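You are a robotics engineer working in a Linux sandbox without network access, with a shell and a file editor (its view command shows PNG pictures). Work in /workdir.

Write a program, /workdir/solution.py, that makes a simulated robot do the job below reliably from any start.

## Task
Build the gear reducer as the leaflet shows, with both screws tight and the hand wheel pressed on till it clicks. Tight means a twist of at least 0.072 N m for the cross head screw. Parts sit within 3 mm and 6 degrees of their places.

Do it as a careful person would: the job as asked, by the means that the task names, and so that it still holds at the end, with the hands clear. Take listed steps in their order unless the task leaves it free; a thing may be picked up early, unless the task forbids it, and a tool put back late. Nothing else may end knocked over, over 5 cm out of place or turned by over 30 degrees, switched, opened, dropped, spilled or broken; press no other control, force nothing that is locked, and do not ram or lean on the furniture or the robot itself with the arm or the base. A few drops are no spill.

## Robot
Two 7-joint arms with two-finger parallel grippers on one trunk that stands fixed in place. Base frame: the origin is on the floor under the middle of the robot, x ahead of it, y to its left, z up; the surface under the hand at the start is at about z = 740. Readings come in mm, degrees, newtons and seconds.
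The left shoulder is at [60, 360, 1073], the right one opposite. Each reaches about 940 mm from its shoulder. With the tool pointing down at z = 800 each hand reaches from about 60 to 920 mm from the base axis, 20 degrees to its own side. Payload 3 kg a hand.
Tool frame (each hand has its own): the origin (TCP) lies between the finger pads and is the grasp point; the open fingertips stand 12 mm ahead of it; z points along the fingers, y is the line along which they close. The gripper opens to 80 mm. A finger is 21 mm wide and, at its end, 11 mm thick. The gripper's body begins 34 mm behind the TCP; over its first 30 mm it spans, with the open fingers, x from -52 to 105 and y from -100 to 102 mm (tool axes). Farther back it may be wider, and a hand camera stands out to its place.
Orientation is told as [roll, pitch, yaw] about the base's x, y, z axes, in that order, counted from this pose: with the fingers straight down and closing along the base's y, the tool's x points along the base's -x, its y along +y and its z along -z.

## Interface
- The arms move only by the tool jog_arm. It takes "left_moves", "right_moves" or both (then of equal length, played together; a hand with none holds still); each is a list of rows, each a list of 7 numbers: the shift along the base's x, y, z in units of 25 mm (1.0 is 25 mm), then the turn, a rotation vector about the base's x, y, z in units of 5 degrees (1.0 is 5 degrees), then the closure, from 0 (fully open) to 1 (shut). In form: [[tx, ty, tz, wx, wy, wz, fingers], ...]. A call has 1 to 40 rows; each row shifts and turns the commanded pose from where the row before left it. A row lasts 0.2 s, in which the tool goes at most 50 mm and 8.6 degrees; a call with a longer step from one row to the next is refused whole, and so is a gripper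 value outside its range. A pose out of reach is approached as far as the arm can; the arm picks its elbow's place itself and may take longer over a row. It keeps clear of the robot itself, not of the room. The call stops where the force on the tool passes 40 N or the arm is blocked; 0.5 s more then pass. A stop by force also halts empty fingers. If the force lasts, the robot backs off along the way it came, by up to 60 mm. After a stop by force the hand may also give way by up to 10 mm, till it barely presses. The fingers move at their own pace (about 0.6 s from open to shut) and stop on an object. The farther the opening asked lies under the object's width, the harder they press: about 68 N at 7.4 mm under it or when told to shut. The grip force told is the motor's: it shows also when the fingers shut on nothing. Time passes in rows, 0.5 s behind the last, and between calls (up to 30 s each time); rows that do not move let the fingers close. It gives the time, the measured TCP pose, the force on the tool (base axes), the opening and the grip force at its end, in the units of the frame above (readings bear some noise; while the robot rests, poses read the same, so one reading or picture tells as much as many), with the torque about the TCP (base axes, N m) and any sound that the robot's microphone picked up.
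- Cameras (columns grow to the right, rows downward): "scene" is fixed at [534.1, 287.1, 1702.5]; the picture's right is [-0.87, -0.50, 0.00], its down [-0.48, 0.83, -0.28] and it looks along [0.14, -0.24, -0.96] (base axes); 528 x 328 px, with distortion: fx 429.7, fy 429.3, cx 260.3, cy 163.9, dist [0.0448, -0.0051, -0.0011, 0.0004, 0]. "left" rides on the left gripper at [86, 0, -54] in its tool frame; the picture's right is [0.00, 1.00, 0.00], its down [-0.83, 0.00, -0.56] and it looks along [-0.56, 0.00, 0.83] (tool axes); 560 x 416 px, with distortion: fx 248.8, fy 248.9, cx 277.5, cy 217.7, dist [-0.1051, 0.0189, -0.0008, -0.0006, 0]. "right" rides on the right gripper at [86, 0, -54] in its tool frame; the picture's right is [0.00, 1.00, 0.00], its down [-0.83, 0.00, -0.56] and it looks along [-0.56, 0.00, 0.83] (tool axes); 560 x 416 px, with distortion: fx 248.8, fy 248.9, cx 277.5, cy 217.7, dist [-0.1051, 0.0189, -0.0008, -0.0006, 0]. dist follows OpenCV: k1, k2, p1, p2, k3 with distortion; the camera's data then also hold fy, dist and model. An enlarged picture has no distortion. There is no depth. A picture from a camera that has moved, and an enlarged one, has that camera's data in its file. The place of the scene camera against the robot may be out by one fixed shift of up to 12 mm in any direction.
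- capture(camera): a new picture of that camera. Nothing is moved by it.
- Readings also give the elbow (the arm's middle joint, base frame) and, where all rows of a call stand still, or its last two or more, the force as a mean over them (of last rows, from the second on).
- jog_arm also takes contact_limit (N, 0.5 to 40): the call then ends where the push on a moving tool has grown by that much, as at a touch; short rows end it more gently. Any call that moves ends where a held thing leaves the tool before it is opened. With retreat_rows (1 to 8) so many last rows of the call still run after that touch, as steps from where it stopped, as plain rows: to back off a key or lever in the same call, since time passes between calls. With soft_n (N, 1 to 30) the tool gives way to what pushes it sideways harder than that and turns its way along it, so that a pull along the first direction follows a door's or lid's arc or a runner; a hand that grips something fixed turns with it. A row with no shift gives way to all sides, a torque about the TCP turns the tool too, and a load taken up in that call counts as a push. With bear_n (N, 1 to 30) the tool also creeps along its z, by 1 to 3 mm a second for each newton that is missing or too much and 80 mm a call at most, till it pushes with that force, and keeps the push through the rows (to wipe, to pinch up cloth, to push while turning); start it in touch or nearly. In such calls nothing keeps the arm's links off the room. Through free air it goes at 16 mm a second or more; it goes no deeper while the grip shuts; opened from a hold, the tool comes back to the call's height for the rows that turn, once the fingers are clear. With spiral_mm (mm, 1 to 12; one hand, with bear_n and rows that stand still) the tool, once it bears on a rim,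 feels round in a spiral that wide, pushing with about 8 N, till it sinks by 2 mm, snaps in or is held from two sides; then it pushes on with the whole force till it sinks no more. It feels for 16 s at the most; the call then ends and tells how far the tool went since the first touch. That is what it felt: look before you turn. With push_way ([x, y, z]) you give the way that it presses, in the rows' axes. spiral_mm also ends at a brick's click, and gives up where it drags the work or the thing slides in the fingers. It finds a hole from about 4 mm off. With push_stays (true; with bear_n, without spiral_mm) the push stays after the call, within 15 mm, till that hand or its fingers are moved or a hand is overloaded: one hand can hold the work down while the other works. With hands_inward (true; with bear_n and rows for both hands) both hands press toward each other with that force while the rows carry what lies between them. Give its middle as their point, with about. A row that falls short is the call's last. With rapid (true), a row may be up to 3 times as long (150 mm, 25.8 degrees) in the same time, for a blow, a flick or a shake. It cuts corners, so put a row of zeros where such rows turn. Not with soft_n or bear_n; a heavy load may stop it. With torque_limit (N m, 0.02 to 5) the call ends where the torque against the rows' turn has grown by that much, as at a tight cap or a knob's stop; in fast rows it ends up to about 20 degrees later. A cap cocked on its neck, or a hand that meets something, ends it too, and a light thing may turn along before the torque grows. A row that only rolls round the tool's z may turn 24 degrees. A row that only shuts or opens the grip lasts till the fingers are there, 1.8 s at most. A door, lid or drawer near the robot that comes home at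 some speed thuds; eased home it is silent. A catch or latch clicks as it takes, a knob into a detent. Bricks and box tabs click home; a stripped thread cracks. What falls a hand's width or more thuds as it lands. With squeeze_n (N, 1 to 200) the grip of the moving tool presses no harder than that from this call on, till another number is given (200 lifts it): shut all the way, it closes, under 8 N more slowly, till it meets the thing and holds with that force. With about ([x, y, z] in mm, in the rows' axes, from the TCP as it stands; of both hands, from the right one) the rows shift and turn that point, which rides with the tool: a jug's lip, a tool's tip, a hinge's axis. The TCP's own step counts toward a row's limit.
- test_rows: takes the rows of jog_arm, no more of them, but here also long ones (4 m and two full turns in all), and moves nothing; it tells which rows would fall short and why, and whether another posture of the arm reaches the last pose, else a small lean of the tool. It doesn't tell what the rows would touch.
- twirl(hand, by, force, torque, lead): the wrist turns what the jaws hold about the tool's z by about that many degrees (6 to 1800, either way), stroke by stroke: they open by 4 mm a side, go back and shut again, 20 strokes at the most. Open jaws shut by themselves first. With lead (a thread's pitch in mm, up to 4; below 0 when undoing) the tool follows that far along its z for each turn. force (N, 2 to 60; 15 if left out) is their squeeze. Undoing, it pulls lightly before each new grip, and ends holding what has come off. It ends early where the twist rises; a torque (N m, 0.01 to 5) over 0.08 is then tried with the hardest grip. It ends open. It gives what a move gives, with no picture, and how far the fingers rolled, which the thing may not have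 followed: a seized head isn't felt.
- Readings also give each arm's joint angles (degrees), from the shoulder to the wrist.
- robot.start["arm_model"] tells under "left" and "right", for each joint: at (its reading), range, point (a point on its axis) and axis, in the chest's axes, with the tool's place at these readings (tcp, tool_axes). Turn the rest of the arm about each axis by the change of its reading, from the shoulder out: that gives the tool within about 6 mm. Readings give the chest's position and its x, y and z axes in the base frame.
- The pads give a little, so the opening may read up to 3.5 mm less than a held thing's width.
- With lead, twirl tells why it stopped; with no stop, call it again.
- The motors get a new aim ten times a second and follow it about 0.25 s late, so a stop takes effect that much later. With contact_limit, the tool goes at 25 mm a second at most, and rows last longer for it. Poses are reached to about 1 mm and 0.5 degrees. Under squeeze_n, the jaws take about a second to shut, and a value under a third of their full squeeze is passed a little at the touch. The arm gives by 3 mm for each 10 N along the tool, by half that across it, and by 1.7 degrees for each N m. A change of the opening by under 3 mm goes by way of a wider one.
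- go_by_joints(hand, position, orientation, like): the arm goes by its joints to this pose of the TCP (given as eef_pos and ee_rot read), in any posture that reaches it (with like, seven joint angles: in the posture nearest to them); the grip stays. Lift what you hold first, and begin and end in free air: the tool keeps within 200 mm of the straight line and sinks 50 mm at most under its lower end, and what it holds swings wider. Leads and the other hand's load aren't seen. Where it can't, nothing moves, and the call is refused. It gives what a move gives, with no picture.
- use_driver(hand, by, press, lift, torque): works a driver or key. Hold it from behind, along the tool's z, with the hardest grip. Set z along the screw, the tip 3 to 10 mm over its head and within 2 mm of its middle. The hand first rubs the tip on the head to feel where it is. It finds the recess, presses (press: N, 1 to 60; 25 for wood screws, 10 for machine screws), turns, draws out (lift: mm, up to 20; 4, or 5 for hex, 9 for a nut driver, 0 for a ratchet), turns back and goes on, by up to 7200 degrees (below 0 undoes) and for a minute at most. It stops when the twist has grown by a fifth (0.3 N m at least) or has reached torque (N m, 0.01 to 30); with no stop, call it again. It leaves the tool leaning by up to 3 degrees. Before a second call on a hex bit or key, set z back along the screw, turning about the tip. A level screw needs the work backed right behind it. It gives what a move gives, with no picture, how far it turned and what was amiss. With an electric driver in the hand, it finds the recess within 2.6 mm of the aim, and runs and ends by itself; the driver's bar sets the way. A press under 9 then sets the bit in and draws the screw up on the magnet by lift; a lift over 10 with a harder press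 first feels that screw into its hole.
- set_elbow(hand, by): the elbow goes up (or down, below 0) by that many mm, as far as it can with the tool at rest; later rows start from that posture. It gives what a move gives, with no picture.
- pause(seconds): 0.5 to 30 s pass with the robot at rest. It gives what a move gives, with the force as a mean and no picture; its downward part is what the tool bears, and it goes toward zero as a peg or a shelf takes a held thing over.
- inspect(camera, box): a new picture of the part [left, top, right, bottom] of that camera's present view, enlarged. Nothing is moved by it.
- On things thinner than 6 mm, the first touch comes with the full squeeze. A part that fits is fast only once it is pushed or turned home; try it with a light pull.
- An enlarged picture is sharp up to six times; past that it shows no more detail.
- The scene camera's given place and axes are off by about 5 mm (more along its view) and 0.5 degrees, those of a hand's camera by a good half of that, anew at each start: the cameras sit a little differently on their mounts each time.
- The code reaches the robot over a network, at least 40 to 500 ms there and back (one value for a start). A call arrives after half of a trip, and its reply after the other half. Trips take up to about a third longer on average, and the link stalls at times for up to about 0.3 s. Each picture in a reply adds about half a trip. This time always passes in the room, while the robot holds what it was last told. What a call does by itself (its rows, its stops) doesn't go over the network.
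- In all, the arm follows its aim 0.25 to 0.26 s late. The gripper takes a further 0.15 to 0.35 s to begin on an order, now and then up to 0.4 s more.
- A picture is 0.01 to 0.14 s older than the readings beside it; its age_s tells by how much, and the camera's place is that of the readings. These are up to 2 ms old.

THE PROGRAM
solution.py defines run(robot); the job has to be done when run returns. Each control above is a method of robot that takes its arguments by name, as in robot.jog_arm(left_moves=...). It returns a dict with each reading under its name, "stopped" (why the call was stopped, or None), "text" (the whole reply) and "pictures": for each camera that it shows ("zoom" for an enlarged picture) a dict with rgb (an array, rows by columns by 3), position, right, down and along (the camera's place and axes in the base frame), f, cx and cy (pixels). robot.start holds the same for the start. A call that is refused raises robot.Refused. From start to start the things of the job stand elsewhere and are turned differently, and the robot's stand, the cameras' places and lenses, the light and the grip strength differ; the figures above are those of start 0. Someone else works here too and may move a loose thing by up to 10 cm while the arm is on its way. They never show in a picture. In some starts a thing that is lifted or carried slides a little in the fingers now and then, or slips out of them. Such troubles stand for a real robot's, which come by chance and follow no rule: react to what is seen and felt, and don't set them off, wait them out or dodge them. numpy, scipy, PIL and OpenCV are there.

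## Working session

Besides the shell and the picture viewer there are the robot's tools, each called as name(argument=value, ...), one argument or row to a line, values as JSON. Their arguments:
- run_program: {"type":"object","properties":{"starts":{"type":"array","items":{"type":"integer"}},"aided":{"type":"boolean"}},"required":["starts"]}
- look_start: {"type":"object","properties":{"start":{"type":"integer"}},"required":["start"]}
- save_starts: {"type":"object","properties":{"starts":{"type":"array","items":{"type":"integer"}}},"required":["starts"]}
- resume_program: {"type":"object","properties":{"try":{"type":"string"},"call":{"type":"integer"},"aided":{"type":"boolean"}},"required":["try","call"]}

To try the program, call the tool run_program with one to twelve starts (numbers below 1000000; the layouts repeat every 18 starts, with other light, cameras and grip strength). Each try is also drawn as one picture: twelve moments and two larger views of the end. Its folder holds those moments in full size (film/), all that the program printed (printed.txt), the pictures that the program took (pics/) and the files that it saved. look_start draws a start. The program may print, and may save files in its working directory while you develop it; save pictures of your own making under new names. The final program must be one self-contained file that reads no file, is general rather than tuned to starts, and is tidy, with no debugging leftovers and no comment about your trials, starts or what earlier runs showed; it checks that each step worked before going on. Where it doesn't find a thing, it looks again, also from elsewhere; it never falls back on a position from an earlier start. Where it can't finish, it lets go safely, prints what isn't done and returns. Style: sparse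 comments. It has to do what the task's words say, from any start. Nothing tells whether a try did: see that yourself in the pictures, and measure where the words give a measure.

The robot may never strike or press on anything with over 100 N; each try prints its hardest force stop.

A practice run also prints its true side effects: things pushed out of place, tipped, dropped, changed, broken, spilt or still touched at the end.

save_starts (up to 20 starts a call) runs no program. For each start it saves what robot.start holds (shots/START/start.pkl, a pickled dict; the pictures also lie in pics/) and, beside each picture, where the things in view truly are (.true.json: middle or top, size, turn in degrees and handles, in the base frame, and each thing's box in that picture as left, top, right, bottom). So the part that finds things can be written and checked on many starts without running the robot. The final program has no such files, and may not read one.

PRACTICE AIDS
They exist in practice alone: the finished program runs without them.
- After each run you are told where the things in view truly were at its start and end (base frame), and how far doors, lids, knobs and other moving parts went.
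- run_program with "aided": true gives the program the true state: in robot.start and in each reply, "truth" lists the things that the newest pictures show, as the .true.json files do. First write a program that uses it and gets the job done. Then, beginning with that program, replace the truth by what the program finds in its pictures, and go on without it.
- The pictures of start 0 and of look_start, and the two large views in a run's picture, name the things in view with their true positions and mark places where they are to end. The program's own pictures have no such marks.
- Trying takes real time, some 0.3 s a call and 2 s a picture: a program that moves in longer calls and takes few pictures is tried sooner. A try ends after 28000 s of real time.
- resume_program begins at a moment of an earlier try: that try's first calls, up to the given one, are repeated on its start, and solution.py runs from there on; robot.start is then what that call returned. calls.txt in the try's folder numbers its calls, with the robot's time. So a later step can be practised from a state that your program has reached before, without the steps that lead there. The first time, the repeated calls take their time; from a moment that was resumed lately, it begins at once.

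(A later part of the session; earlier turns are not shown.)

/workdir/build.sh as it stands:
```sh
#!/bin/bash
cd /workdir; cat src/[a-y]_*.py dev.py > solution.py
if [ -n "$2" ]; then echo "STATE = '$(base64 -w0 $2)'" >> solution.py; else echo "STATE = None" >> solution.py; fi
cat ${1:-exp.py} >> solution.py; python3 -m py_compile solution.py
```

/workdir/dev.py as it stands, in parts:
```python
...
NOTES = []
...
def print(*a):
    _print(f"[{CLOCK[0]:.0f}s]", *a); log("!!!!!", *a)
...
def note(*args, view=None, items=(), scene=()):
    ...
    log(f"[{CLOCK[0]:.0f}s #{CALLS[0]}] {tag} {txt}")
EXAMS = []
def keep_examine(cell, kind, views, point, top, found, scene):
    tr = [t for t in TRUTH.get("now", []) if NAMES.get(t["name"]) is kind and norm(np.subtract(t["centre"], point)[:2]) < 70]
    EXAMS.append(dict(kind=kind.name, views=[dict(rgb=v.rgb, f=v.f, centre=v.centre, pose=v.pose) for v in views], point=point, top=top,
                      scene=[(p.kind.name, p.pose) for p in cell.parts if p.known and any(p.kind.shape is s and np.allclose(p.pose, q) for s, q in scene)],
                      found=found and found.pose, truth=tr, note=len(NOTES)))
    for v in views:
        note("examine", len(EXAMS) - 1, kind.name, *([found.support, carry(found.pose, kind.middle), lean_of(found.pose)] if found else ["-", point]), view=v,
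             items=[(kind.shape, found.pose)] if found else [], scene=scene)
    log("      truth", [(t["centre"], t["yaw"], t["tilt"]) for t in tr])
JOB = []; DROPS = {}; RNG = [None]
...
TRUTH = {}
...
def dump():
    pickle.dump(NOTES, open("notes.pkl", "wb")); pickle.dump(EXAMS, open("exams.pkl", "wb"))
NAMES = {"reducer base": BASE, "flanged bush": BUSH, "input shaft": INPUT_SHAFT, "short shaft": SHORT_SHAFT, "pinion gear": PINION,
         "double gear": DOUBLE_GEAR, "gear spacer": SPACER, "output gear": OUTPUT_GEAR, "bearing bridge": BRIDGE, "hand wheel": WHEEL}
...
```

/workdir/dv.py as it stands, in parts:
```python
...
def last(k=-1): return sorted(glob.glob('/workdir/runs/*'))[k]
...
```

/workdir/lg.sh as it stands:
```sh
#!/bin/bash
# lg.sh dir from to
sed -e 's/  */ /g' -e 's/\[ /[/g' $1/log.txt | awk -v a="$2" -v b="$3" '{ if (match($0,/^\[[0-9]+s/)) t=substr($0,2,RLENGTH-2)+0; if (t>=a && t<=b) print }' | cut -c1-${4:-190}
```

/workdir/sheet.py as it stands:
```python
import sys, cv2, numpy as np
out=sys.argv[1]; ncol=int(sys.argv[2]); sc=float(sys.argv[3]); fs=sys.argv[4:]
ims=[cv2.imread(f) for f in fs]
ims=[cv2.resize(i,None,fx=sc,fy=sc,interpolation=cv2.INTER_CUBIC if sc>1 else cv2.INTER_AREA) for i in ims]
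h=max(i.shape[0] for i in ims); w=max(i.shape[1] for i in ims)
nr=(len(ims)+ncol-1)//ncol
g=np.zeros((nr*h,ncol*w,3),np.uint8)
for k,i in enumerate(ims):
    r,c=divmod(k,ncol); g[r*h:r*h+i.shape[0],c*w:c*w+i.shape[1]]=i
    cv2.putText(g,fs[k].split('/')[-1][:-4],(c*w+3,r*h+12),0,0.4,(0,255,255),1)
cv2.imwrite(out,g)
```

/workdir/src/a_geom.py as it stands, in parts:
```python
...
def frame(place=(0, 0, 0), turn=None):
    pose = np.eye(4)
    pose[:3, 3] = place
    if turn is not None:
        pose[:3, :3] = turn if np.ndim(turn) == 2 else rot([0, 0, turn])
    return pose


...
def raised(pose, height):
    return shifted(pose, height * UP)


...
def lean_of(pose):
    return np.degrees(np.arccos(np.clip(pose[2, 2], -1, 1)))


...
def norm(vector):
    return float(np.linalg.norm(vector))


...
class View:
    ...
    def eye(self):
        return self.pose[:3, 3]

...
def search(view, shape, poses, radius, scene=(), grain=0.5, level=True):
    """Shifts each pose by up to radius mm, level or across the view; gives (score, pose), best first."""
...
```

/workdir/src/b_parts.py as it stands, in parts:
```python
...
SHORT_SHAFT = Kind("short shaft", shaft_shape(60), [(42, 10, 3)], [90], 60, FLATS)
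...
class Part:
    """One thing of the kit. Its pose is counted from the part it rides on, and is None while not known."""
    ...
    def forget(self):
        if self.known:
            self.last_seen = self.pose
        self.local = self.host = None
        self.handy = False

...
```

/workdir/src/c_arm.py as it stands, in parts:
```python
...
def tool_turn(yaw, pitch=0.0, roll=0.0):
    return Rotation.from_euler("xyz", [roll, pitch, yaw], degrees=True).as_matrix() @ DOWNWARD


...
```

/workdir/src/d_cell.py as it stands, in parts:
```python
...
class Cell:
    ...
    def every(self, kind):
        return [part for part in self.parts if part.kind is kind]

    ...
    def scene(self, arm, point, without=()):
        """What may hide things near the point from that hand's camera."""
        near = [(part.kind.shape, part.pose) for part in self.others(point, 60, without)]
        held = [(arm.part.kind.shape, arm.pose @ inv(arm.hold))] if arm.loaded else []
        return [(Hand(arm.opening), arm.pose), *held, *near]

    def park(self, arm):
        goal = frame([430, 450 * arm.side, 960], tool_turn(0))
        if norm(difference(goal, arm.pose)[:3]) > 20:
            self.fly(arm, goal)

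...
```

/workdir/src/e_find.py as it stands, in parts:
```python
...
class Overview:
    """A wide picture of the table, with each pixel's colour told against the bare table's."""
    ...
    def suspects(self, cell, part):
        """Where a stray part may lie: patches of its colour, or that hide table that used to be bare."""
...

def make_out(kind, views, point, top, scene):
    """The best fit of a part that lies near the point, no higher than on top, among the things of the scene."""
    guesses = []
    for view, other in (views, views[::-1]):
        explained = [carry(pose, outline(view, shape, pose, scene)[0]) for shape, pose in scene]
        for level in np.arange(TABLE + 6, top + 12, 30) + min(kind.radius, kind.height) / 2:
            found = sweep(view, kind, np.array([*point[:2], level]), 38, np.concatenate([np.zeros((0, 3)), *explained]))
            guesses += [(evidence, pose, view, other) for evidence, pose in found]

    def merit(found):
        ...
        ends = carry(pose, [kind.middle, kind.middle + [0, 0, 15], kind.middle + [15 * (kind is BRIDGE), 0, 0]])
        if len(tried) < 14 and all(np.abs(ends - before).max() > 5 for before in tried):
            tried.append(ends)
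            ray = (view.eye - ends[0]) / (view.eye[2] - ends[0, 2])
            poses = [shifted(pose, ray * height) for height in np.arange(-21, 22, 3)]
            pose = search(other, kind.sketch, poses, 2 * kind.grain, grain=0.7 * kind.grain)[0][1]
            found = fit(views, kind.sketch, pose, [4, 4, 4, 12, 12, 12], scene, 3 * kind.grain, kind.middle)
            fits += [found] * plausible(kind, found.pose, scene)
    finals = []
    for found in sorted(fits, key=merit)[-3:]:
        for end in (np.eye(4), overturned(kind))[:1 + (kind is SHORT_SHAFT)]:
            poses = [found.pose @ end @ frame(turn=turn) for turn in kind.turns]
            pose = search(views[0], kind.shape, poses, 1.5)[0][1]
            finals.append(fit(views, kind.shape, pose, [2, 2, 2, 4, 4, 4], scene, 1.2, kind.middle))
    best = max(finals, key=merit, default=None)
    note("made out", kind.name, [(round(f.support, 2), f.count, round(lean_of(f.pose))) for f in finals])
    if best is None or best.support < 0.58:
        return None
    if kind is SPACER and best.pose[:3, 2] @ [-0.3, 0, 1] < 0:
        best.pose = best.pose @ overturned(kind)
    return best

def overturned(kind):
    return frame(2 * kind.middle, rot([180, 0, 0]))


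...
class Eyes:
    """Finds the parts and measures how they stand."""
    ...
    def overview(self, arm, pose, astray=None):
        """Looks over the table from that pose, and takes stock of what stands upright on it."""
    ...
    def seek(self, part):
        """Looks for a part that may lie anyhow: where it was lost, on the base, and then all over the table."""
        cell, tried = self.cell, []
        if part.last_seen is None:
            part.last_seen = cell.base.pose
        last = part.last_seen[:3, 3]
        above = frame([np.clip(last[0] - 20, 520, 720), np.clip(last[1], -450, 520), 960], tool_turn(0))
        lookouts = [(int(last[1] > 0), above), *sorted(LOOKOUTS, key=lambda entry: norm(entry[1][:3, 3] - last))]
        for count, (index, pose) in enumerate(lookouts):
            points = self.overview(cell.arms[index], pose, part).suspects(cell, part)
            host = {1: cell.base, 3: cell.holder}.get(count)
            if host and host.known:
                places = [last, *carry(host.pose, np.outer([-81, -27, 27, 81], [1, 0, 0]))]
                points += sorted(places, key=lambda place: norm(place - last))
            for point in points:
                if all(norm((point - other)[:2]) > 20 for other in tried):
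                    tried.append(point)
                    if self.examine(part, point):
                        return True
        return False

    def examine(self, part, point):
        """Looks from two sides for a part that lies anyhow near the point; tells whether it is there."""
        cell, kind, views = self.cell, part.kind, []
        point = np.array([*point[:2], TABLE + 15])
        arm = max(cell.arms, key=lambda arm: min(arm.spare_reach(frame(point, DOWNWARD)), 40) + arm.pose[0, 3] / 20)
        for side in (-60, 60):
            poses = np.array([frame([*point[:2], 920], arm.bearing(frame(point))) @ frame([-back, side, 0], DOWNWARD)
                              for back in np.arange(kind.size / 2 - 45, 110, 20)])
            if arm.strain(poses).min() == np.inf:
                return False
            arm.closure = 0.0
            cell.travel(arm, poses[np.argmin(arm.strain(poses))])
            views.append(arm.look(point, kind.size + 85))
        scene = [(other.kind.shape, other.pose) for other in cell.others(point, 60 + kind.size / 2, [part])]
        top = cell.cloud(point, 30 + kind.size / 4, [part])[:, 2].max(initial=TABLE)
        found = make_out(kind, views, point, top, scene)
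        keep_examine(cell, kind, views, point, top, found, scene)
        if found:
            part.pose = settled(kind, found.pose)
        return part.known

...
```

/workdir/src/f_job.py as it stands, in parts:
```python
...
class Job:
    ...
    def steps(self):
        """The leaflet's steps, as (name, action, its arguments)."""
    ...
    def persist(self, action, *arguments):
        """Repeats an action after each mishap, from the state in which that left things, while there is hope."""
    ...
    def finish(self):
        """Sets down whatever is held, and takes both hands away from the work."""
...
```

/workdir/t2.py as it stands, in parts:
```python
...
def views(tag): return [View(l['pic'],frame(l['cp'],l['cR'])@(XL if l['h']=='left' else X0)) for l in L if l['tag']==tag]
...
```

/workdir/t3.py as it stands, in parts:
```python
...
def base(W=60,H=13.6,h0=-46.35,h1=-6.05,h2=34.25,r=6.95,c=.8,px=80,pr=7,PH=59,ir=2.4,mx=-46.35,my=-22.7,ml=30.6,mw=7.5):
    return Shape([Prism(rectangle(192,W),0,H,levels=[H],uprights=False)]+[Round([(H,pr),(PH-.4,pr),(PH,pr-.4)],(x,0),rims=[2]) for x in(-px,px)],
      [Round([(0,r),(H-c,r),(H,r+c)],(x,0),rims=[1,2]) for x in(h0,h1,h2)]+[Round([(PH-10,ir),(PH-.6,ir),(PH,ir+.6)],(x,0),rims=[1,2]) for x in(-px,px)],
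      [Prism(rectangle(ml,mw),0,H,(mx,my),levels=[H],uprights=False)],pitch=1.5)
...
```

```bash
cd /workdir && ./lg.sh runs/031_start3 60 76 330; sed -n 30,43p runs/031_start3/calls.txt; echo; ./lg.sh runs/031_start5 245 560 200 | grep -v "suspect" | head -70
```

```text
30 52.3 s jog_arm
31 54.4 s jog_arm
32 56.0 s jog_arm
33 58.7 s jog_arm
34 60.1 s jog_arm
35 62.9 s jog_arm
36 64.6 s jog_arm
37 68.0 s jog_arm
38 72.8 s jog_arm
39 73.6 s jog_arm
40 74.4 s jog_arm
41 75.2 s jog_arm
42 76.0 s jog_arm
43 81.0 s jog_arm

[260s #149] made out spacer [(np.float64(0.23), 260, 128), (np.float64(0.26), 318, 59), (np.float64(0.31), 1066, 164)]
[260s #149] n056 examine 0 spacer - [620.3 76.99 755. ]
[260s #149] n057 examine 0 spacer - [620.3 76.99 755. ]
 truth [([674.0, 51.0, 768.0], -37.0, 0)]
[287s #156] made out spacer [(np.float64(0.27), 1014, 151), (np.float64(0.36), 918, 72), (np.float64(0.37), 922, 108)]
[287s #156] n058 examine 1 spacer - [675.9 51.4 755. ]
[287s #156] n059 examine 1 spacer - [675.9 51.4 755. ]
 truth [([674.0, 51.0, 768.0], -37.0, 0)]
[308s #160] made out spacer []
[308s #160] n060 examine 2 spacer - [698.6 10.93 755. ]
[308s #160] n061 examine 2 spacer - [698.6 10.93 755. ]
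 truth [([674.0, 51.0, 768.0], -37.0, 0)]
[328s #164] made out spacer [(np.float64(0.31), 1063, 4), (np.float64(0.3), 1063, 176), (np.float64(0.3), 983, 158)]
[328s #164] n062 examine 3 spacer - [645.48 104.97 755. ]
[328s #164] n063 examine 3 spacer - [645.48 104.97 755. ]
 truth [([674.0, 51.0, 768.0], -37.0, 0)]
[358s #168] made out spacer [(np.float64(0.29), 775, 138), (0.0, 0, 109), (0.0, 0, 71)]
[358s #168] n064 examine 4 spacer - [618.92 151.98 755. ]
[358s #168] n065 examine 4 spacer - [618.92 151.98 755. ]
 truth []
[395s #177] made out spacer [(np.float64(0.22), 1069, 148), (np.float64(0.23), 1068, 147), (np.float64(0.23), 1069, 33)]
[395s #177] n066 examine 5 spacer - [639.41 -300.62 755. ]
[395s #177] n067 examine 5 spacer - [639.41 -300.62 755. ]
 truth []
[414s #182] made out spacer [(np.float64(0.2), 991, 53), (np.float64(0.21), 964, 35), (np.float64(0.27), 956, 146)]
[414s #182] n068 examine 6 spacer - [832.54 235.69 755. ]
[414s #182] n069 examine 6 spacer - [832.54 235.69 755. ]
 truth []
[427s #186] made out spacer [(np.float64(0.21), 846, 140), (np.float64(0.23), 902, 59), (np.float64(0.23), 869, 129)]
[427s #186] n070 examine 7 spacer - [836.2 289.56 755. ]
[427s #186] n071 examine 7 spacer - [836.2 289.56 755. ]
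 truth []
[441s #190] made out spacer [(np.float64(0.35), 906, 55), (np.float64(0.35), 905, 125)]
[441s #190] n072 examine 8 spacer - [839.87 343.44 755. ]
[441s #190] n073 examine 8 spacer - [839.87 343.44 755. ]
 truth []
[451s #194] made out spacer [(np.float64(0.22), 915, 90), (np.float64(0.38), 705, 64), (np.float64(0.38), 705, 116)]
[451s #194] n074 examine 9 spacer - [843.53 397.31 755. ]
[451s #194] n075 examine 9 spacer - [843.53 397.31 755. ]
 truth []
[474s #203] made out spacer [(np.float64(0.24), 999, 12), (np.float64(0.24), 1009, 148), (np.float64(0.26), 976, 152)]
[474s #203] n076 examine 10 spacer - [710.86 -6.81 755. ]
[474s #203] n077 examine 10 spacer - [710.86 -6.81 755. ]
 truth [([674.0, 51.0, 768.0], -37.0, 0)]
[499s #210] made out spacer [(np.float64(0.33), 778, 70), (np.float64(0.29), 780, 109)]
[499s #210] n078 examine 11 spacer - [677.8 122.2 755. ]
[499s #210] n079 examine 11 spacer - [677.8 122.2 755. ]
 truth []
[511s #214] made out spacer [(np.float64(0.31), 895, 68), (np.float64(0.3), 896, 112), (np.float64(0.3), 603, 64)]
[511s #214] n080 examine 12 spacer - [649.38 159.33 755. ]
[511s #214] n081 examine 12 spacer - [649.38 159.33 755. ]
 truth []
[536s #221] made out spacer [(np.float64(0.21), 1063, 33), (np.float64(0.2), 1063, 147), (np.float64(0.22), 1065, 28)]
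[536s #221] n082 examine 13 spacer - [676.94 -318.29 755. ]
[536s #221] n083 examine 13 spacer - [676.94 -318.29 755. ]
 truth []
[559s #228] made out spacer [(np.float64(0.24), 1054, 153), (np.float64(0.38), 1067, 170), (np.float64(0.38), 1066, 9)]
[559s #228] n084 examine 14 spacer - [597.91 138.75 755. ]
[559s #228] n085 examine 14 spacer - [597.91 138.75 755. ]
 truth []
!!!!! Trying again: the spacer is nowhere to be seen.
```

```bash
cd /workdir && python3 sheet.py pics/a.png 4 0.68 runs/031_start5/n05[6-9].jpg runs/031_start5/n06[0-3].jpg; ./lg.sh runs/031_start5 245 262 200 | head -30;  ./lg.sh runs/031_start5 1200 1300 200 | grep -v suspect | tail -12
```

```text
[255s #145] suspect spacer 3.44 0.22 0.00 1.00 [593.83 200.62 744.75]
[255s #145] suspect spacer 1.69 0.97 0.00 1.00 [620.3 76.99 744.75]
[255s #145] suspect spacer 2.88 0.30 0.28 1.00 [648.02 287.19 744.75]
[255s #145] suspect spacer 3.58 0.03 1.00 1.00 [690.19 39.69 744.75]
[255s #145] suspect spacer 3.82 3.49 0.00 0.99 [966.22 362.17 744.75]
[255s #145] suspect spacer 3.02 1.69 0.00 0.98 [1036.81 -87.16 744.75]
[260s #149] made out spacer [(np.float64(0.23), 260, 128), (np.float64(0.26), 318, 59), (np.float64(0.31), 1066, 164)]
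[260s #149] n056 examine 0 spacer - [620.3 76.99 755. ]
[260s #149] n057 examine 0 spacer - [620.3 76.99 755. ]
 truth [([674.0, 51.0, 768.0], -37.0, 0)]
[1278s #399] n147 locate spacer 0.10 0.24 [9.18 -11.2 0.47 0.3 -0.35 -9.67]
!!!!! Trying again: the spacer is not where it was.
 <jog_arm #402> right hand out of reach, approached as far as the arm can: row 20 (row 20: the arm is stretched; short by 4.0 mm and 0.0 degrees)
!!!!! Trying again: the right hand did not get where it was sent.
 <jog_arm #403> right hand out of reach, approached as far as the arm can: row 1 (row 1: the arm is stretched; short by 9.0 mm and 0.0 degrees)
!!!!! Trying again: the right hand did not get where it was sent.
 <jog_arm #404> right hand out of reach, approached as far as the arm can: row 1 (row 1: the arm is stretched; short by 9.0 mm and 0.0 degrees)
!!!!! Trying again: the right hand did not get where it was sent.
 <jog_arm #405> right hand out of reach, approached as far as the arm can: row 1 (row 1: the arm is stretched; short by 10.0 mm and 0.0 degrees)
!!!!! Trying again: the right hand did not get where it was sent.
 <jog_arm #406> right hand out of reach, approached as far as the arm can: row 1 (row 1: the arm is stretched; short by 10.0 mm and 0.0 degrees)
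!!!!! Stopped, since the right hand did not get where it was sent. Not done: fitting the spacer, fitting the double gear, fitting the pinion, fitting the output gear, fitting the bridge, fitting the s
```

View /workdir/pics/a.png

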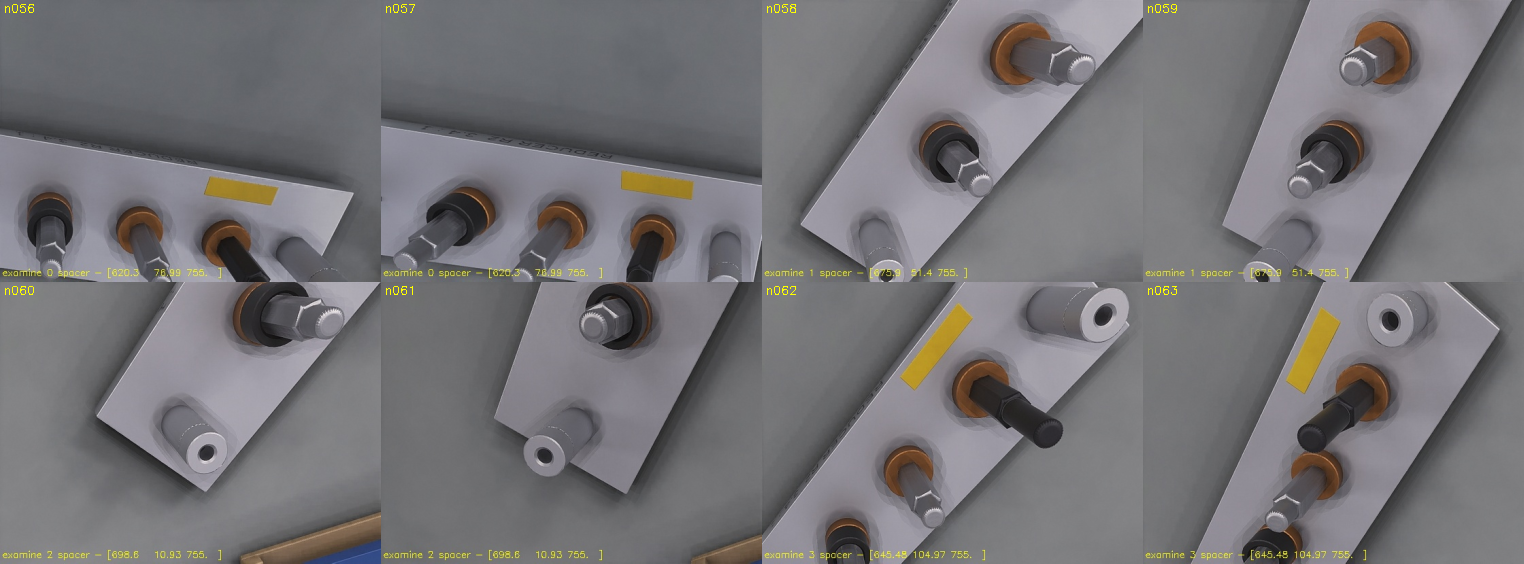

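```bash
cd /workdir && python3 - <<'EOF'
def sub(p,a,b):
    s=open(p).read(); assert s.count(a)==1,(p,a,s.count(a)); open(p,'w').write(s.replace(a,b))
sub('src/e_find.py','''        above = frame([np.clip(last[0] - 20, 520, 720), np.clip(last[1], -450, 520), 960], tool_turn(0))
        lookouts = [(int(last[1] > 0), above),''','''        above = frame([np.clip(last[0] - 20, 520, 710), np.clip(last[1], -450, 520), 960], tool_turn(0))
        lookouts = [(int(last[1] < 0), above),''')
sub('src/e_find.py','''def make_out(kind, views, point, top, scene):
    """The best fit of a part that lies near the point, no higher than on top, among the things of the scene."""''',
'''def make_out(kind, views, point, top, scene, hunches):
    """The best fit of a part that lies near the point, no higher than on top, among the things of the scene."""''')
sub('src/e_find.py','''    finals = []
    for found in sorted(fits, key=merit)[-3:]:
        for end in (np.eye(4), overturned(kind))[:1 + (kind is SHORT_SHAFT)]:
            poses = [found.pose @ end @ frame(turn=turn) for turn in kind.turns]
            pose = search(views[0], kind.shape, poses, 1.5)[0][1]
''','''    finals, starts = [], [found.pose for found in sorted(fits, key=merit)[-3:]]
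    if hunches:
        starts += [search(view, kind.sketch, hunches, 2, scene)[0][1] for view in views]
    for start in starts:
        for end in (np.eye(4), overturned(kind))[:1 + (kind is SHORT_SHAFT)]:
            poses = [start @ end @ frame(turn=turn) for turn in kind.turns]
            pose = search(views[0], kind.shape, poses, 1.5)[0][1]
''')
sub('src/e_find.py','''        found = make_out(kind, views, point, top, scene)
        keep_examine(cell, kind, views, point, top, found, scene)
''','''        seat = cell.base.pose @ part.seat.local
        hunches = [raised(seat, height) for height in np.arange(-3, part.seat.entry, 1.5)
                   if norm((seat[:3, 3] - point)[:2]) < 40]
        found = make_out(kind, views, point, top, scene, hunches)
        keep_examine(cell, kind, views, point, top, found, scene, hunches)
''')
sub('dev.py','def keep_examine(cell, kind, views, point, top, found, scene):','def keep_examine(cell, kind, views, point, top, found, scene, hunches):')
sub('dev.py','''found=found and found.pose, truth=tr, note=len(NOTES)))''','''found=found and found.pose, truth=tr, note=len(NOTES), hunches=hunches, stray=STRAY[0], table=TABLECOL.get(max(cell.arms, key=lambda a: a.pose[0, 3]).name)))''')
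sub('dev.py','EXAMS = []\n','''EXAMS = []; STRAY = [None]; TABLECOL = {}; OVERS = []
_ov_init = Overview.__init__
def _ov(self, arm):
    _ov_init(self, arm); self.arm = dict(tool=arm.pose, opening=arm.opening)
    if hasattr(arm, "name"): TABLECOL[arm.name] = np.median(self.view.tone[self.bare & self.valid], 0)
Overview.__init__ = _ov
''')
sub('dev.py','''pickle.dump(EXAMS, open("exams.pkl", "wb"))''','''pickle.dump(EXAMS, open("exams.pkl", "wb")); pickle.dump(OVERS, open("overs.pkl", "wb"))''')
EOF
cat > exp4.py <<'EOF'
class GiveUp(Exception): pass
def stray_truth(cell, part, robot):
    for attempt in range(2):
        known = [p.middle for p in cell.every(part.kind) if p.known]
        c = [t for t in TRUTH.get("now", []) if NAMES.get(t["name"]) is part.kind and all(norm(np.subtract(t["centre"], m)) > 7 for m in known)]
        c = [t for t in c if t["centre"] not in ABANDONED]
        if c: return c[0]
        if attempt == 0:
            for a in cell.arms: cell.park(a)
            robot.capture(camera="scene")
ABANDONED = []
def _seek(self, part):
    cell = self.cell; last = part.last_seen[:3, 3]
    above = frame([np.clip(last[0] - 20, 520, 710), np.clip(last[1], -450, 520), 960], tool_turn(0))
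    over = self.overview(cell.arms[int(last[1] < 0)], above, part)
    points = over.suspects(cell, part)
    t = stray_truth(cell, part, JOB[0].robot); STRAY[0] = t
    v = over.view
    OVERS.append(dict(rgb=v.rgb, f=v.f, centre=v.centre, pose=v.pose, **over.arm, floor=cell.floor_plan.astype(np.int8), part=cell.parts.index(part), last=part.last_seen, truth=t,
                      parts=[(p.kind.name, p.local, None if p.host is None else cell.parts.index(p.host)) for p in cell.parts]))
    if t is None: raise GiveUp(f"{part.kind.name} GONE")
    c = np.array(t["centre"]); d = [round(norm((p - c)[:2])) for p in points]
    ok = self.examine(part, c + [*RNG[0].uniform(-10, 10, 2), 0])
    err = (norm(part.middle - c), lean_of(part.pose) - t["tilt"]) if ok else None
    print("EXAM", len(EXAMS) - 1, part.kind.name, t["centre"], "tilt", t["tilt"], "from last", round(norm((c - last)[:2])), "suspects", d, "err", err and np.round(err, 1))
    if not ok or err[0] > 6:
        ABANDONED.append(t["centre"]); part.forget(); part.misses = 99
        raise GiveUp(f"{part.kind.name} not made out")
    return True
Eyes.seek = _seek
def _run(robot):
    seed = int(abs(robot.start["right_eef_pos"][0] * 1000 + robot.start["left_eef_pos"][1] * 37)) % 100003
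    rng = RNG[0] = np.random.default_rng(seed + SALT)
    job = Job(robot); cell = job.cell
    for name, action, *args in job.steps():
        if "tighten" in name or "starting" in name: continue
        if action == job.build_in:
            DROPS.clear(); i = cell.kit.index(args[0])
            if i not in SKIP: DROPS[i] = int(rng.integers(4, 36))
        note("=====", name)
        try:
            job.persist(action, *args)
        except (Trouble, GiveUp, robot.Refused) as t:
            print("FAILED", name, t); DROPS.clear(); job.finish()
            for a in cell.arms: a.part = None
            args[0].forget(); cell.parts.remove(args[0])
            cell.kit[cell.kit.index(args[0])] = Part(args[0].kind, seat=args[0].seat)
SALT, SKIP = 1, (1,)
EOF
./build.sh exp4.py
```

```text
(no output)
```

run_program(
  starts=[3,4,5,6],
  aided=true,
)

```text
start 3: the program crashed; ended at 417 s after 202 calls; force stops 0; side effects: gb pinion is still touched; picture: runs/032_start3/film.png
truly, at the start (base frame, mm): reducer base middle [697.0, 61.0, 769.0], turned -88.0 degrees; flanged bush middle [744.0, 208.0, 748.0], turned -100.0 degrees; input shaft middle [822.0, 394.0, 783.0], turned -94.0 degrees; flanged bush middle [727.0, 254.0, 748.0], turned -101.0 degrees; short shaft middle [819.0, 351.0, 774.0], turned -94.0 degrees; flanged bush middle [731.0, 341.0, 748.0], turned -54.0 degrees; short shaft middle [816.0, 308.0, 774.0], turned -94.0 degrees; pinion gear middle [597.0, 223.0, 757.0], turned -115.0 degrees; double gear middle [646.0, 295.0, 757.0], turned -100.0 degrees; gear spacer middle [761.0, -152.0, 747.0], turned -106.0 degrees; output gear middle [593.0, -151.0, 751.0], turned -112.0 degrees; bearing bridge middle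 [819.0, 42.0, 758.0], turned -85.0 degrees; cross head screw middle [813.0, 265.0, 757.0], turned -94.0 degrees; cross head screw middle [809.0, 222.0, 757.0], turned -94.0 degrees; hand wheel middle [681.0, -194.0, 749.0], turned -76.0 degrees; cross screwdriver middle [672.0, -347.0, 755.0], turned -23.0 degrees
truly, at the end (base frame, mm): 
852.0]
[76s] Trying again: the bush slipped out of the fingers.
[85s] EXAM 0 bush [742.0, 161.0, 748.0] tilt 180 from last 45 suspects [1] err [ 1.2 -0.7]
[103s] Trying again: the bush is not where it was.
[115s] EXAM 1 bush [764.0, 66.0, 748.0] tilt 180 from last 97 suspects [2, 175] err [ 0.9 -0.8]
[165s] FAILED fitting the bush bush GONE
[213s] SLIP bush [729.4, 337.4, 841.8]
[213s] Trying again: the bush slipped out of the fingers.
[220s] FAILED fitting the bush bush GONE
[240s] SLIP input shaft [740.7, 206.0, 878.3]
[240s] Trying again: the input shaft slipped out of the fingers.
[248s] FAILED fitting the input shaft input shaft GONE
[271s] SLIP short shaft [696.4, 68.7, 825.6]
[271s] Trying again: the short shaft slipped out of the fingers.
[281s] FAILED fitting the short shaft short shaft GONE
[302s] SLIP short shaft [696.9, 27.3, 828.6]
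[302s] Trying again: the short shaft slipped out of the fingers.
[312s] FAILED fitting the short shaft short shaft GONE
[330s] SLIP spacer [706.1, 8.7, 846.0]
[330s] Trying again: the spacer slipped out of the fingers.
[345s] FAILED fitting the spacer spacer GONE
[389s] SLIP double gear [695.5, 66.0, 854.0]
[389s] Trying again: the double gear did not go home.
[399s] FAILED fitting the double gear double gear GONE
Traceback (most recent call last):
  File "solution.py", line 1879, in run
    _run(Spy(robot))
    ~~~~^^^^^^^^^^^^
  File "solution.py", line 1924, in _run
    job.persist(action, *args)
    ~~~~~~~~~~~^^^^^^^^^^^^^^^
  File "solution.py", line 1473, in persist
    return action(*arguments)
  File "solution.py", line 1501, in build_in
    self.let_go(arm, self.insert(arm), self.base)
                     ~~~~~~~~~~~^^^^^
  File "solution.py", line 1637, in insert
    eyes.gauge(arm, seat.mesh[0], np.arange(-6, 6.1, 1.5))
    ~~~~~~~~~~^^^^^^^^^^^^^^^^^^^^^^^^^^^^^^^^^^^^^^^^^^^^
  File "solution.py", line 1422, in gauge
    view = arm.look(part.middle, kind.size + 6)
                    ^^^^^^^^^^^
  File "solution.py", line 573, in middle
    return carry(self.pose, self.kind.middle)
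  File "solution.py", line 38, in carry
    return np.asarray(points, float) @ pose[:3, :3].T + pose[:3, 3]
                                       ~~~~^^^^^^^^
TypeError: 'NoneType' object is not subscriptable

start 4: the program ran to its end; ended at 1312 s after 513 calls; force stops 1, the hardest at 40 N; side effects: none; picture: runs/032_start4/film.png
truly, at the start (base frame, mm): reducer base middle [706.0, 31.0, 769.0], turned -87.0 degrees; flanged bush middle [702.0, 178.0, 748.0], turned -97.0 degrees; input shaft middle [798.0, 402.0, 783.0], turned -80.0 degrees; flanged bush middle [701.0, 269.0, 748.0], turned -64.0 degrees; short shaft middle [806.0, 359.0, 774.0], turned -80.0 degrees; flanged bush middle [732.0, 332.0, 748.0], turned -88.0 degrees; short shaft middle [813.0, 317.0, 774.0], turned -80.0 degrees; pinion gear middle [564.0, 116.0, 757.0], turned -88.0 degrees; double gear middle [579.0, 207.0, 757.0], turned -97.0 degrees; gear spacer middle [759.0, -101.0, 747.0], turned -118.0 degrees; output gear middle [587.0, -153.0, 751.0], turned -90.0 degrees; bearing bridge middle [808.0, 67.0, 758.0], turned -95.0 degrees; cross head screw middle [821.0, 275.0, 757.0], turned -80.0 degrees; cross head screw middle [828.0, 232.0, 757.0], turned -80.0 degrees; hand wheel middle [832.0, -105.0, 749.0], turned -95.0 degrees; cross screwdriver middle [698.0, -334.0, 755.0], turned -27.0 degrees
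truly, at the end (base frame, mm): reducer base middle [707.0, 32.0, 769.0], turned -87.0 degrees; flanged bush middle [776.0, 182.0, 748.0], turned -87.0 degrees; input shaft middle [705.0, 78.0, 783.0], turned -91.0 degrees; short shaft middle [798.0, 341.0, 786.0], turned -79.0 degrees; flanged bush middle [761.0, 210.0, 748.0], turned -96.0 degrees; short shaft middle [704.0, -14.0, 771.0], turned -104.0 degrees; pinion gear middle [705.0, 79.0, 772.0], turned -31.0 degrees; double gear middle [711.0, 36.0, 780.0], turned -88.0 degrees; output gear middle [702.0, -19.0, 778.0], turned -41.0 degrees; bearing bridge middle [660.0, 338.0, 744.0], turned -86.0 degrees; cross head screw middle [702.0, 112.0, 806.0], turned -117.0 degrees; cross head screw middle [662.0, 258.0, 756.0], turned -101.0 degrees; hand wheel middle [705.0, 78.0, 817.0], turned -20.0 degrees; bridge rest middle [809.0, 67.0, 747.0], turned -96.0 degrees; shaft holder middle [812.0, 318.0, 748.0], turned -79.0 degrees; leaflet middle [1054.0, 49.0, 873.0], turned -76.0 degrees
0.3]
[470s] Trying again: the spacer is not seen in its place.
[483s] EXAM 7 spacer [707.0, -4.0, 761.0] tilt 0 from last 2 suspects [3, 50] err [0.5 0.4]
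[538s] SLIP double gear [706.6, 37.1, 871.0]
[538s] Trying again: the double gear slipped out of the fingers.
[553s] EXAM 8 double gear [708.0, 37.0, 779.0] tilt 0 from last 1 suspects [2, 168, 263] err [1.2 0.7]
[599s] SLIP pinion [563.3, 115.0, 830.5]
[599s] Trying again: the pinion slipped out of the fingers.
[608s] EXAM 9 pinion [565.0, 115.0, 757.0] tilt 0 from last 2 suspects [2, 221, 129] err [0.9 0. ]
[711s] Trying again: the pinion did not go home.
[772s] SLIP output gear [645.7, -76.8, 859.4]
[772s] Trying again: the output gear slipped out of the fingers.
[786s] EXAM 10 output gear [648.0, -77.0, 751.0] tilt 0 from last 2 suspects [22] err [1. 0.]
[842s] Trying again: the base is not where it was.
[922s] SLIP bridge [653.2, 418.1, 761.4]
[922s] Trying again: the bridge slipped out of the fingers.
[932s] EXAM 11 bridge [660.0, 338.0, 744.0] tilt 0 from last 80 suspects [2] err None
[932s] FAILED fitting the bridge bridge not made out
[1012s] SLIP screw [788.0, 134.2, 836.3]
[1012s] Trying again: the screw slipped out of the fingers.
[1021s] EXAM 12 screw [774.0, 142.0, 748.0] tilt 180 from last 16 suspects [73, 214, 219] err [ 0.7 -6.3]
[1070s] EXAM 13 screw [661.0, 258.0, 756.0] tilt 180 from last 2 suspects [164, 271, 159] err [ 2.6 -0.3]
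[1086s] Trying again: the hand met something on its way to the screw.
[1089s] Trying again: the screw is not where it was.
[1099s] EXAM 14 screw [661.0, 258.0, 756.0] tilt 180 from last 2 suspects [158, 159, 270] err [ 3.2 -1. ]
[1113s] Trying again: the screw is not where it was.
[1126s] EXAM 15 screw [661.0, 258.0, 756.0] tilt 180 from last 1 suspects [275, 163, 150] err [ 2.6 -0.3]
[1153s] Trying again: the hand met something on its way to the screw.
[1170s] Trying again: the hand met something on its way to the screw.
[1180s] Trying again: the hand met something on its way to the screw.
[1188s] Trying again: the hand met something on its way to the screw.
[1199s] FAILED fitting the screw the hand met something on its way to the screw
[1221s] SLIP hand wheel [833.2, -104.8, 825.6]
[1221s] Trying again: the hand wheel slipped out of the fingers.
[1230s] EXAM 16 hand wheel [831.0, -104.0, 749.0] tilt 0 from last 2 suspects [1, 238, 151] err [0.7 0. ]
[1272s] Trying again: the hand wheel did not go home.
[1292s] Trying again: the hand wheel did not go home.

start 5: the program crashed; ended at 976 s after 380 calls; force stops 0; side effects: gb pinion is still touched; picture: runs/032_start5/film.png
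truly, at the start (base frame, mm): reducer base middle [658.0, 81.0, 769.0], turned -61.0 degrees; flanged bush middle [686.0, 245.0, 748.0], turned -112.0 degrees; input shaft middle [845.0, 404.0, 783.0], turned -94.0 degrees; flanged bush middle [758.0, 241.0, 748.0], turned -75.0 degrees; short shaft middle [842.0, 361.0, 774.0], turned -94.0 degrees; flanged bush middle [721.0, 341.0, 748.0], turned -80.0 degrees; short shaft middle [839.0, 318.0, 774.0], turned -94.0 degrees; pinion gear middle [580.0, 215.0, 757.0], turned -67.0 degrees; double gear middle [628.0, 315.0, 757.0], turned -78.0 degrees; gear spacer middle [679.0, -83.0, 747.0], turned -99.0 degrees; output gear middle [669.0, -207.0, 751.0], turned -89.0 degrees; bearing bridge middle [805.0, 81.0, 758.0], turned -98.0 degrees; cross head screw middle [836.0, 275.0, 757.0], turned -94.0 degrees; cross head screw middle [833.0, 232.0, 757.0], turned -94.0 degrees; hand wheel middle [733.0, -139.0, 749.0], turned -127.0 degrees; cross screwdriver middle [683.0, -337.0, 755.0], turned -29.0 degrees
truly, at the end (base frame, mm): reducer base middle [657.0, 80.0, 769.0], turned -61.0 degrees; flanged bush middle [635.0, 121.0, 754.0], turned -115.0 degrees; input shaft middle [635.0, 121.0, 789.0], turned 179.0 degrees; flanged bush middle [654.0, 86.0, 754.0], turned -90.0 degrees; short shaft middle [654.0, 86.0, 780.0], turned -125.0 degrees; flanged bush middle [674.0, 50.0, 754.0], turned -116.0 degrees; short shaft middle [675.0, 82.0, 762.0], turned 27.0 degrees; pinion gear middle [635.0, 123.0, 856.0], turned -120.0 degrees; double gear middle [769.0, 186.0, 758.0], turned 7.0 degrees; gear spacer middle [676.0, 51.0, 772.0], turned -174.0 degrees; output gear middle [669.0, -207.0, 751.0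], turned -89.0 degrees; bearing bridge middle [805.0, 81.0, 758.0], turned -98.0 degrees; cross head screw middle [835.0, 275.0, 757.0], turned -93.0 degrees; cross head screw middle [833.0, 232.0, 757.0], turned -93.0 degrees; hand wheel middle [733.0, -139.0, 749.0], turned -127.0 degrees; bridge rest middle [805.0, 81.0, 747.0], turned -98.0 degrees
Trying again: the spacer is not seen in its place.
[413s] EXAM 5 spacer [673.0, 49.0, 772.0] tilt 31 from last 2 suspects [] err [ 1.2 -0.1]
[460s] SLIP spacer [674.1, 46.8, 828.8]
[460s] Trying again: the spacer slipped out of the fingers.
[474s] EXAM 6 spacer [674.0, 52.0, 771.0] tilt 33 from last 5 suspects [41] err [0.4 3.1]
[540s] Trying again: the spacer did not go home.
[567s] Trying again: the spacer did not go home.
[594s] Trying again: the spacer did not go home.
[607s] Trying again: the spacer can't be brought home with this hold.
[642s] Trying again: the spacer is not seen in its place.
[656s] EXAM 7 spacer [674.0, 52.0, 771.0] tilt 35 from last 2 suspects [43, 21] err [ 1.8 -0.5]
[718s] Trying again: the spacer is not seen in its place.
[737s] EXAM 8 spacer [674.0, 51.0, 772.0] tilt 32 from last 0 suspects [53] err [ 1.8 -0.5]
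[801s] Trying again: the spacer is not seen in its place.
[822s] EXAM 9 spacer [674.0, 51.0, 772.0] tilt 32 from last 1 suspects [21] err [ 2.7 -0.5]
[928s] SLIP double gear [650.5, 126.1, 894.0]
[928s] Trying again: the double gear slipped out of the fingers.
[938s] EXAM 10 double gear [769.0, 186.0, 758.0] tilt 125 from last 133 suspects [6, 183] err None
[938s] FAILED fitting the double gear double gear not made out
Traceback (most recent call last):
  File "solution.py", line 1879, in run
    _run(Spy(robot))
    ~~~~^^^^^^^^^^^^
  File "solution.py", line 1924, in _run
    job.persist(action, *args)
    ~~~~~~~~~~~^^^^^^^^^^^^^^^
  File "solution.py", line 1473, in persist
    return action(*arguments)
  File "solution.py", line 1501, in build_in
    self.let_go(arm, self.insert(arm), self.base)
                     ~~~~~~~~~~~^^^^^
  File "solution.py", line 1637, in insert
    eyes.gauge(arm, seat.mesh[0], np.arange(-6, 6.1, 1.5))
    ~~~~~~~~~~^^^^^^^^^^^^^^^^^^^^^^^^^^^^^^^^^^^^^^^^^^^^
  File "solution.py", line 1422, in gauge
    view = arm.look(part.middle, kind.size + 6)
                    ^^^^^^^^^^^
  File "solution.py", line 573, in middle
    return carry(self.pose, self.kind.middle)
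  File "solution.py", line 38, in carry
    return np.asarray(points, float) @ pose[:3, :3].T + pose[:3, 3]
                                       ~~~~^^^^^^^^
TypeError: 'NoneType' object is not subscriptable

start 6: the program ran to its end; ended at 1474 s after 504 calls; force stops 0; side effects: none; picture: runs/032_start6/film.png
truly, at the start (base frame, mm): reducer base middle [644.0, 17.0, 769.0], turned -96.0 degrees; flanged bush middle [668.0, 169.0, 748.0], turned -85.0 degrees; input shaft middle [894.0, 383.0, 783.0], turned -113.0 degrees; flanged bush middle [760.0, 220.0, 748.0], turned -118.0 degrees; short shaft middle [877.0, 343.0, 774.0], turned -113.0 degrees; flanged bush middle [696.0, 245.0, 748.0], turned -104.0 degrees; short shaft middle [860.0, 304.0, 774.0], turned -113.0 degrees; pinion gear middle [586.0, 194.0, 757.0], turned -81.0 degrees; double gear middle [651.0, 312.0, 757.0], turned -99.0 degrees; gear spacer middle [582.0, -147.0, 747.0], turned -81.0 degrees; output gear middle [665.0, -251.0, 751.0], turned -107.0 degrees; bearing bridge middle [778.0, -12.0, 758.0], turned -123.0 degrees; cross head screw middle [844.0, 264.0, 757.0], turned -113.0 degrees; cross head screw middle [827.0, 224.0, 757.0], turned -113.0 degrees; hand wheel middle [733.0, -132.0, 749.0], turned -74.0 degrees; cross screwdriver middle [823.0, -224.0, 755.0], turned -7.0 degrees
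truly, at the end (base frame, mm): reducer base middle [643.0, 17.0, 769.0], turned -97.0 degrees; flanged bush middle [649.0, 63.0, 754.0], turned -78.0 degrees; input shaft middle [649.0, 63.0, 789.0], turned -87.0 degrees; short shaft middle [644.0, 23.0, 780.0], turned -98.0 degrees; flanged bush middle [639.0, -17.0, 754.0], turned -102.0 degrees; short shaft middle [639.0, -17.0, 780.0], turned -62.0 degrees; pinion gear middle [649.0, 63.0, 780.0], turned -86.0 degrees; double gear middle [644.0, 23.0, 779.0], turned -158.0 degrees; gear spacer middle [639.0, -17.0, 768.0], turned 71.0 degrees; output gear middle [639.0, -17.0, 786.0], turned -64.0 degrees; bearing bridge middle [592.0, 22.0, 744.0], turned -97.0 degrees; cross head screw middle [653.0, 96.0, 806.0], turned -157.0 degrees; cross head screw middle [688.0, -38.0, 743.0], turned -166.0 degrees; hand wheel middle [649.0, 62.0, 823.0], turned 59.0 degrees; bridge rest middle [778.0, -12.0, 747.0], turned -123.0 degrees; shaft holder middle [861.0, 304.0, 748.0], turned -113.0 degrees
 the spacer slipped out of the fingers.
[594s] EXAM 5 spacer [632.0, -34.0, 764.0] tilt 29 from last 2 suspects [9, 224] err [1.4 0.4]
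[640s] Trying again: the hand met something on its way to the spacer.
[666s] Trying again: the hand met something on its way to the spacer.
[753s] SLIP double gear [652.3, 312.7, 864.4]
[753s] Trying again: the double gear slipped out of the fingers.
[762s] EXAM 6 double gear [651.0, 314.0, 757.0] tilt 0 from last 2 suspects [3, 568] err [1.9 0. ]
[874s] SLIP pinion [649.2, 62.8, 830.6]
[878s] Trying again: the pinion slipped out of the fingers.
[889s] EXAM 7 pinion [649.0, 63.0, 780.0] tilt 0 from last 0 suspects [21, 63, 17] err [0.8 0.6]
[966s] SLIP output gear [638.0, -15.6, 830.4]
[970s] Trying again: the output gear slipped out of the fingers.
[981s] EXAM 8 output gear [639.0, -17.0, 786.0] tilt 0 from last 1 suspects [23, 253] err [2.  0.6]
[1030s] SLIP bridge [591.6, 21.5, 864.7]
[1030s] Trying again: the bridge slipped out of the fingers.
[1045s] EXAM 9 bridge [592.0, 22.0, 744.0] tilt 0 from last 1 suspects [5] err [1.3 0. ]
[1045s] Trying again: there is no way to take the bridge.
[1083s] EXAM 10 bridge [592.0, 22.0, 744.0] tilt 0 from last 1 suspects [5] err [1.4 0. ]
[1083s] Trying again: there is no way to take the bridge.
[1121s] EXAM 11 bridge [592.0, 22.0, 744.0] tilt 0 from last 1 suspects [6] err [1.1 0. ]
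[1121s] Trying again: there is no way to take the bridge.
[1159s] EXAM 12 bridge [592.0, 22.0, 744.0] tilt 0 from last 1 suspects [6] err [1.5 0. ]
[1159s] Trying again: there is no way to take the bridge.
[1197s] EXAM 13 bridge [592.0, 22.0, 744.0] tilt 0 from last 1 suspects [7] err [1.1 0. ]
[1197s] FAILED fitting the bridge there is no way to take the bridge
[1263s] SLIP screw [652.3, 95.3, 847.0]
[1263s] Trying again: the screw slipped out of the fingers.
[1274s] EXAM 14 screw [653.0, 96.0, 806.0] tilt 0 from last 1 suspects [10, 33, 176] err [3.9 4. ]
[1316s] SLIP screw [657.3, -25.4, 851.8]
[1316s] Trying again: the screw slipped out of the fingers.
[1332s] EXAM 15 screw [688.0, -38.0, 743.0] tilt 78 from last 33 suspects [144, 96, 149] err None
[1332s] FAILED fitting the screw screw not made out
[1371s] SLIP hand wheel [655.9, 45.1, 873.0]
[1371s] Trying again: the hand wheel slipped out of the fingers.
[1387s] EXAM 16 hand wheel [816.0, 172.0, 755.0] tilt 90 from last 204 suspects [9] err [ 0.6 -0.9]
[1431s] EXAM 17 hand wheel [661.0, 255.0, 749.0] tilt 0 from last 2 suspects [2] err [1.6 0. ]
```

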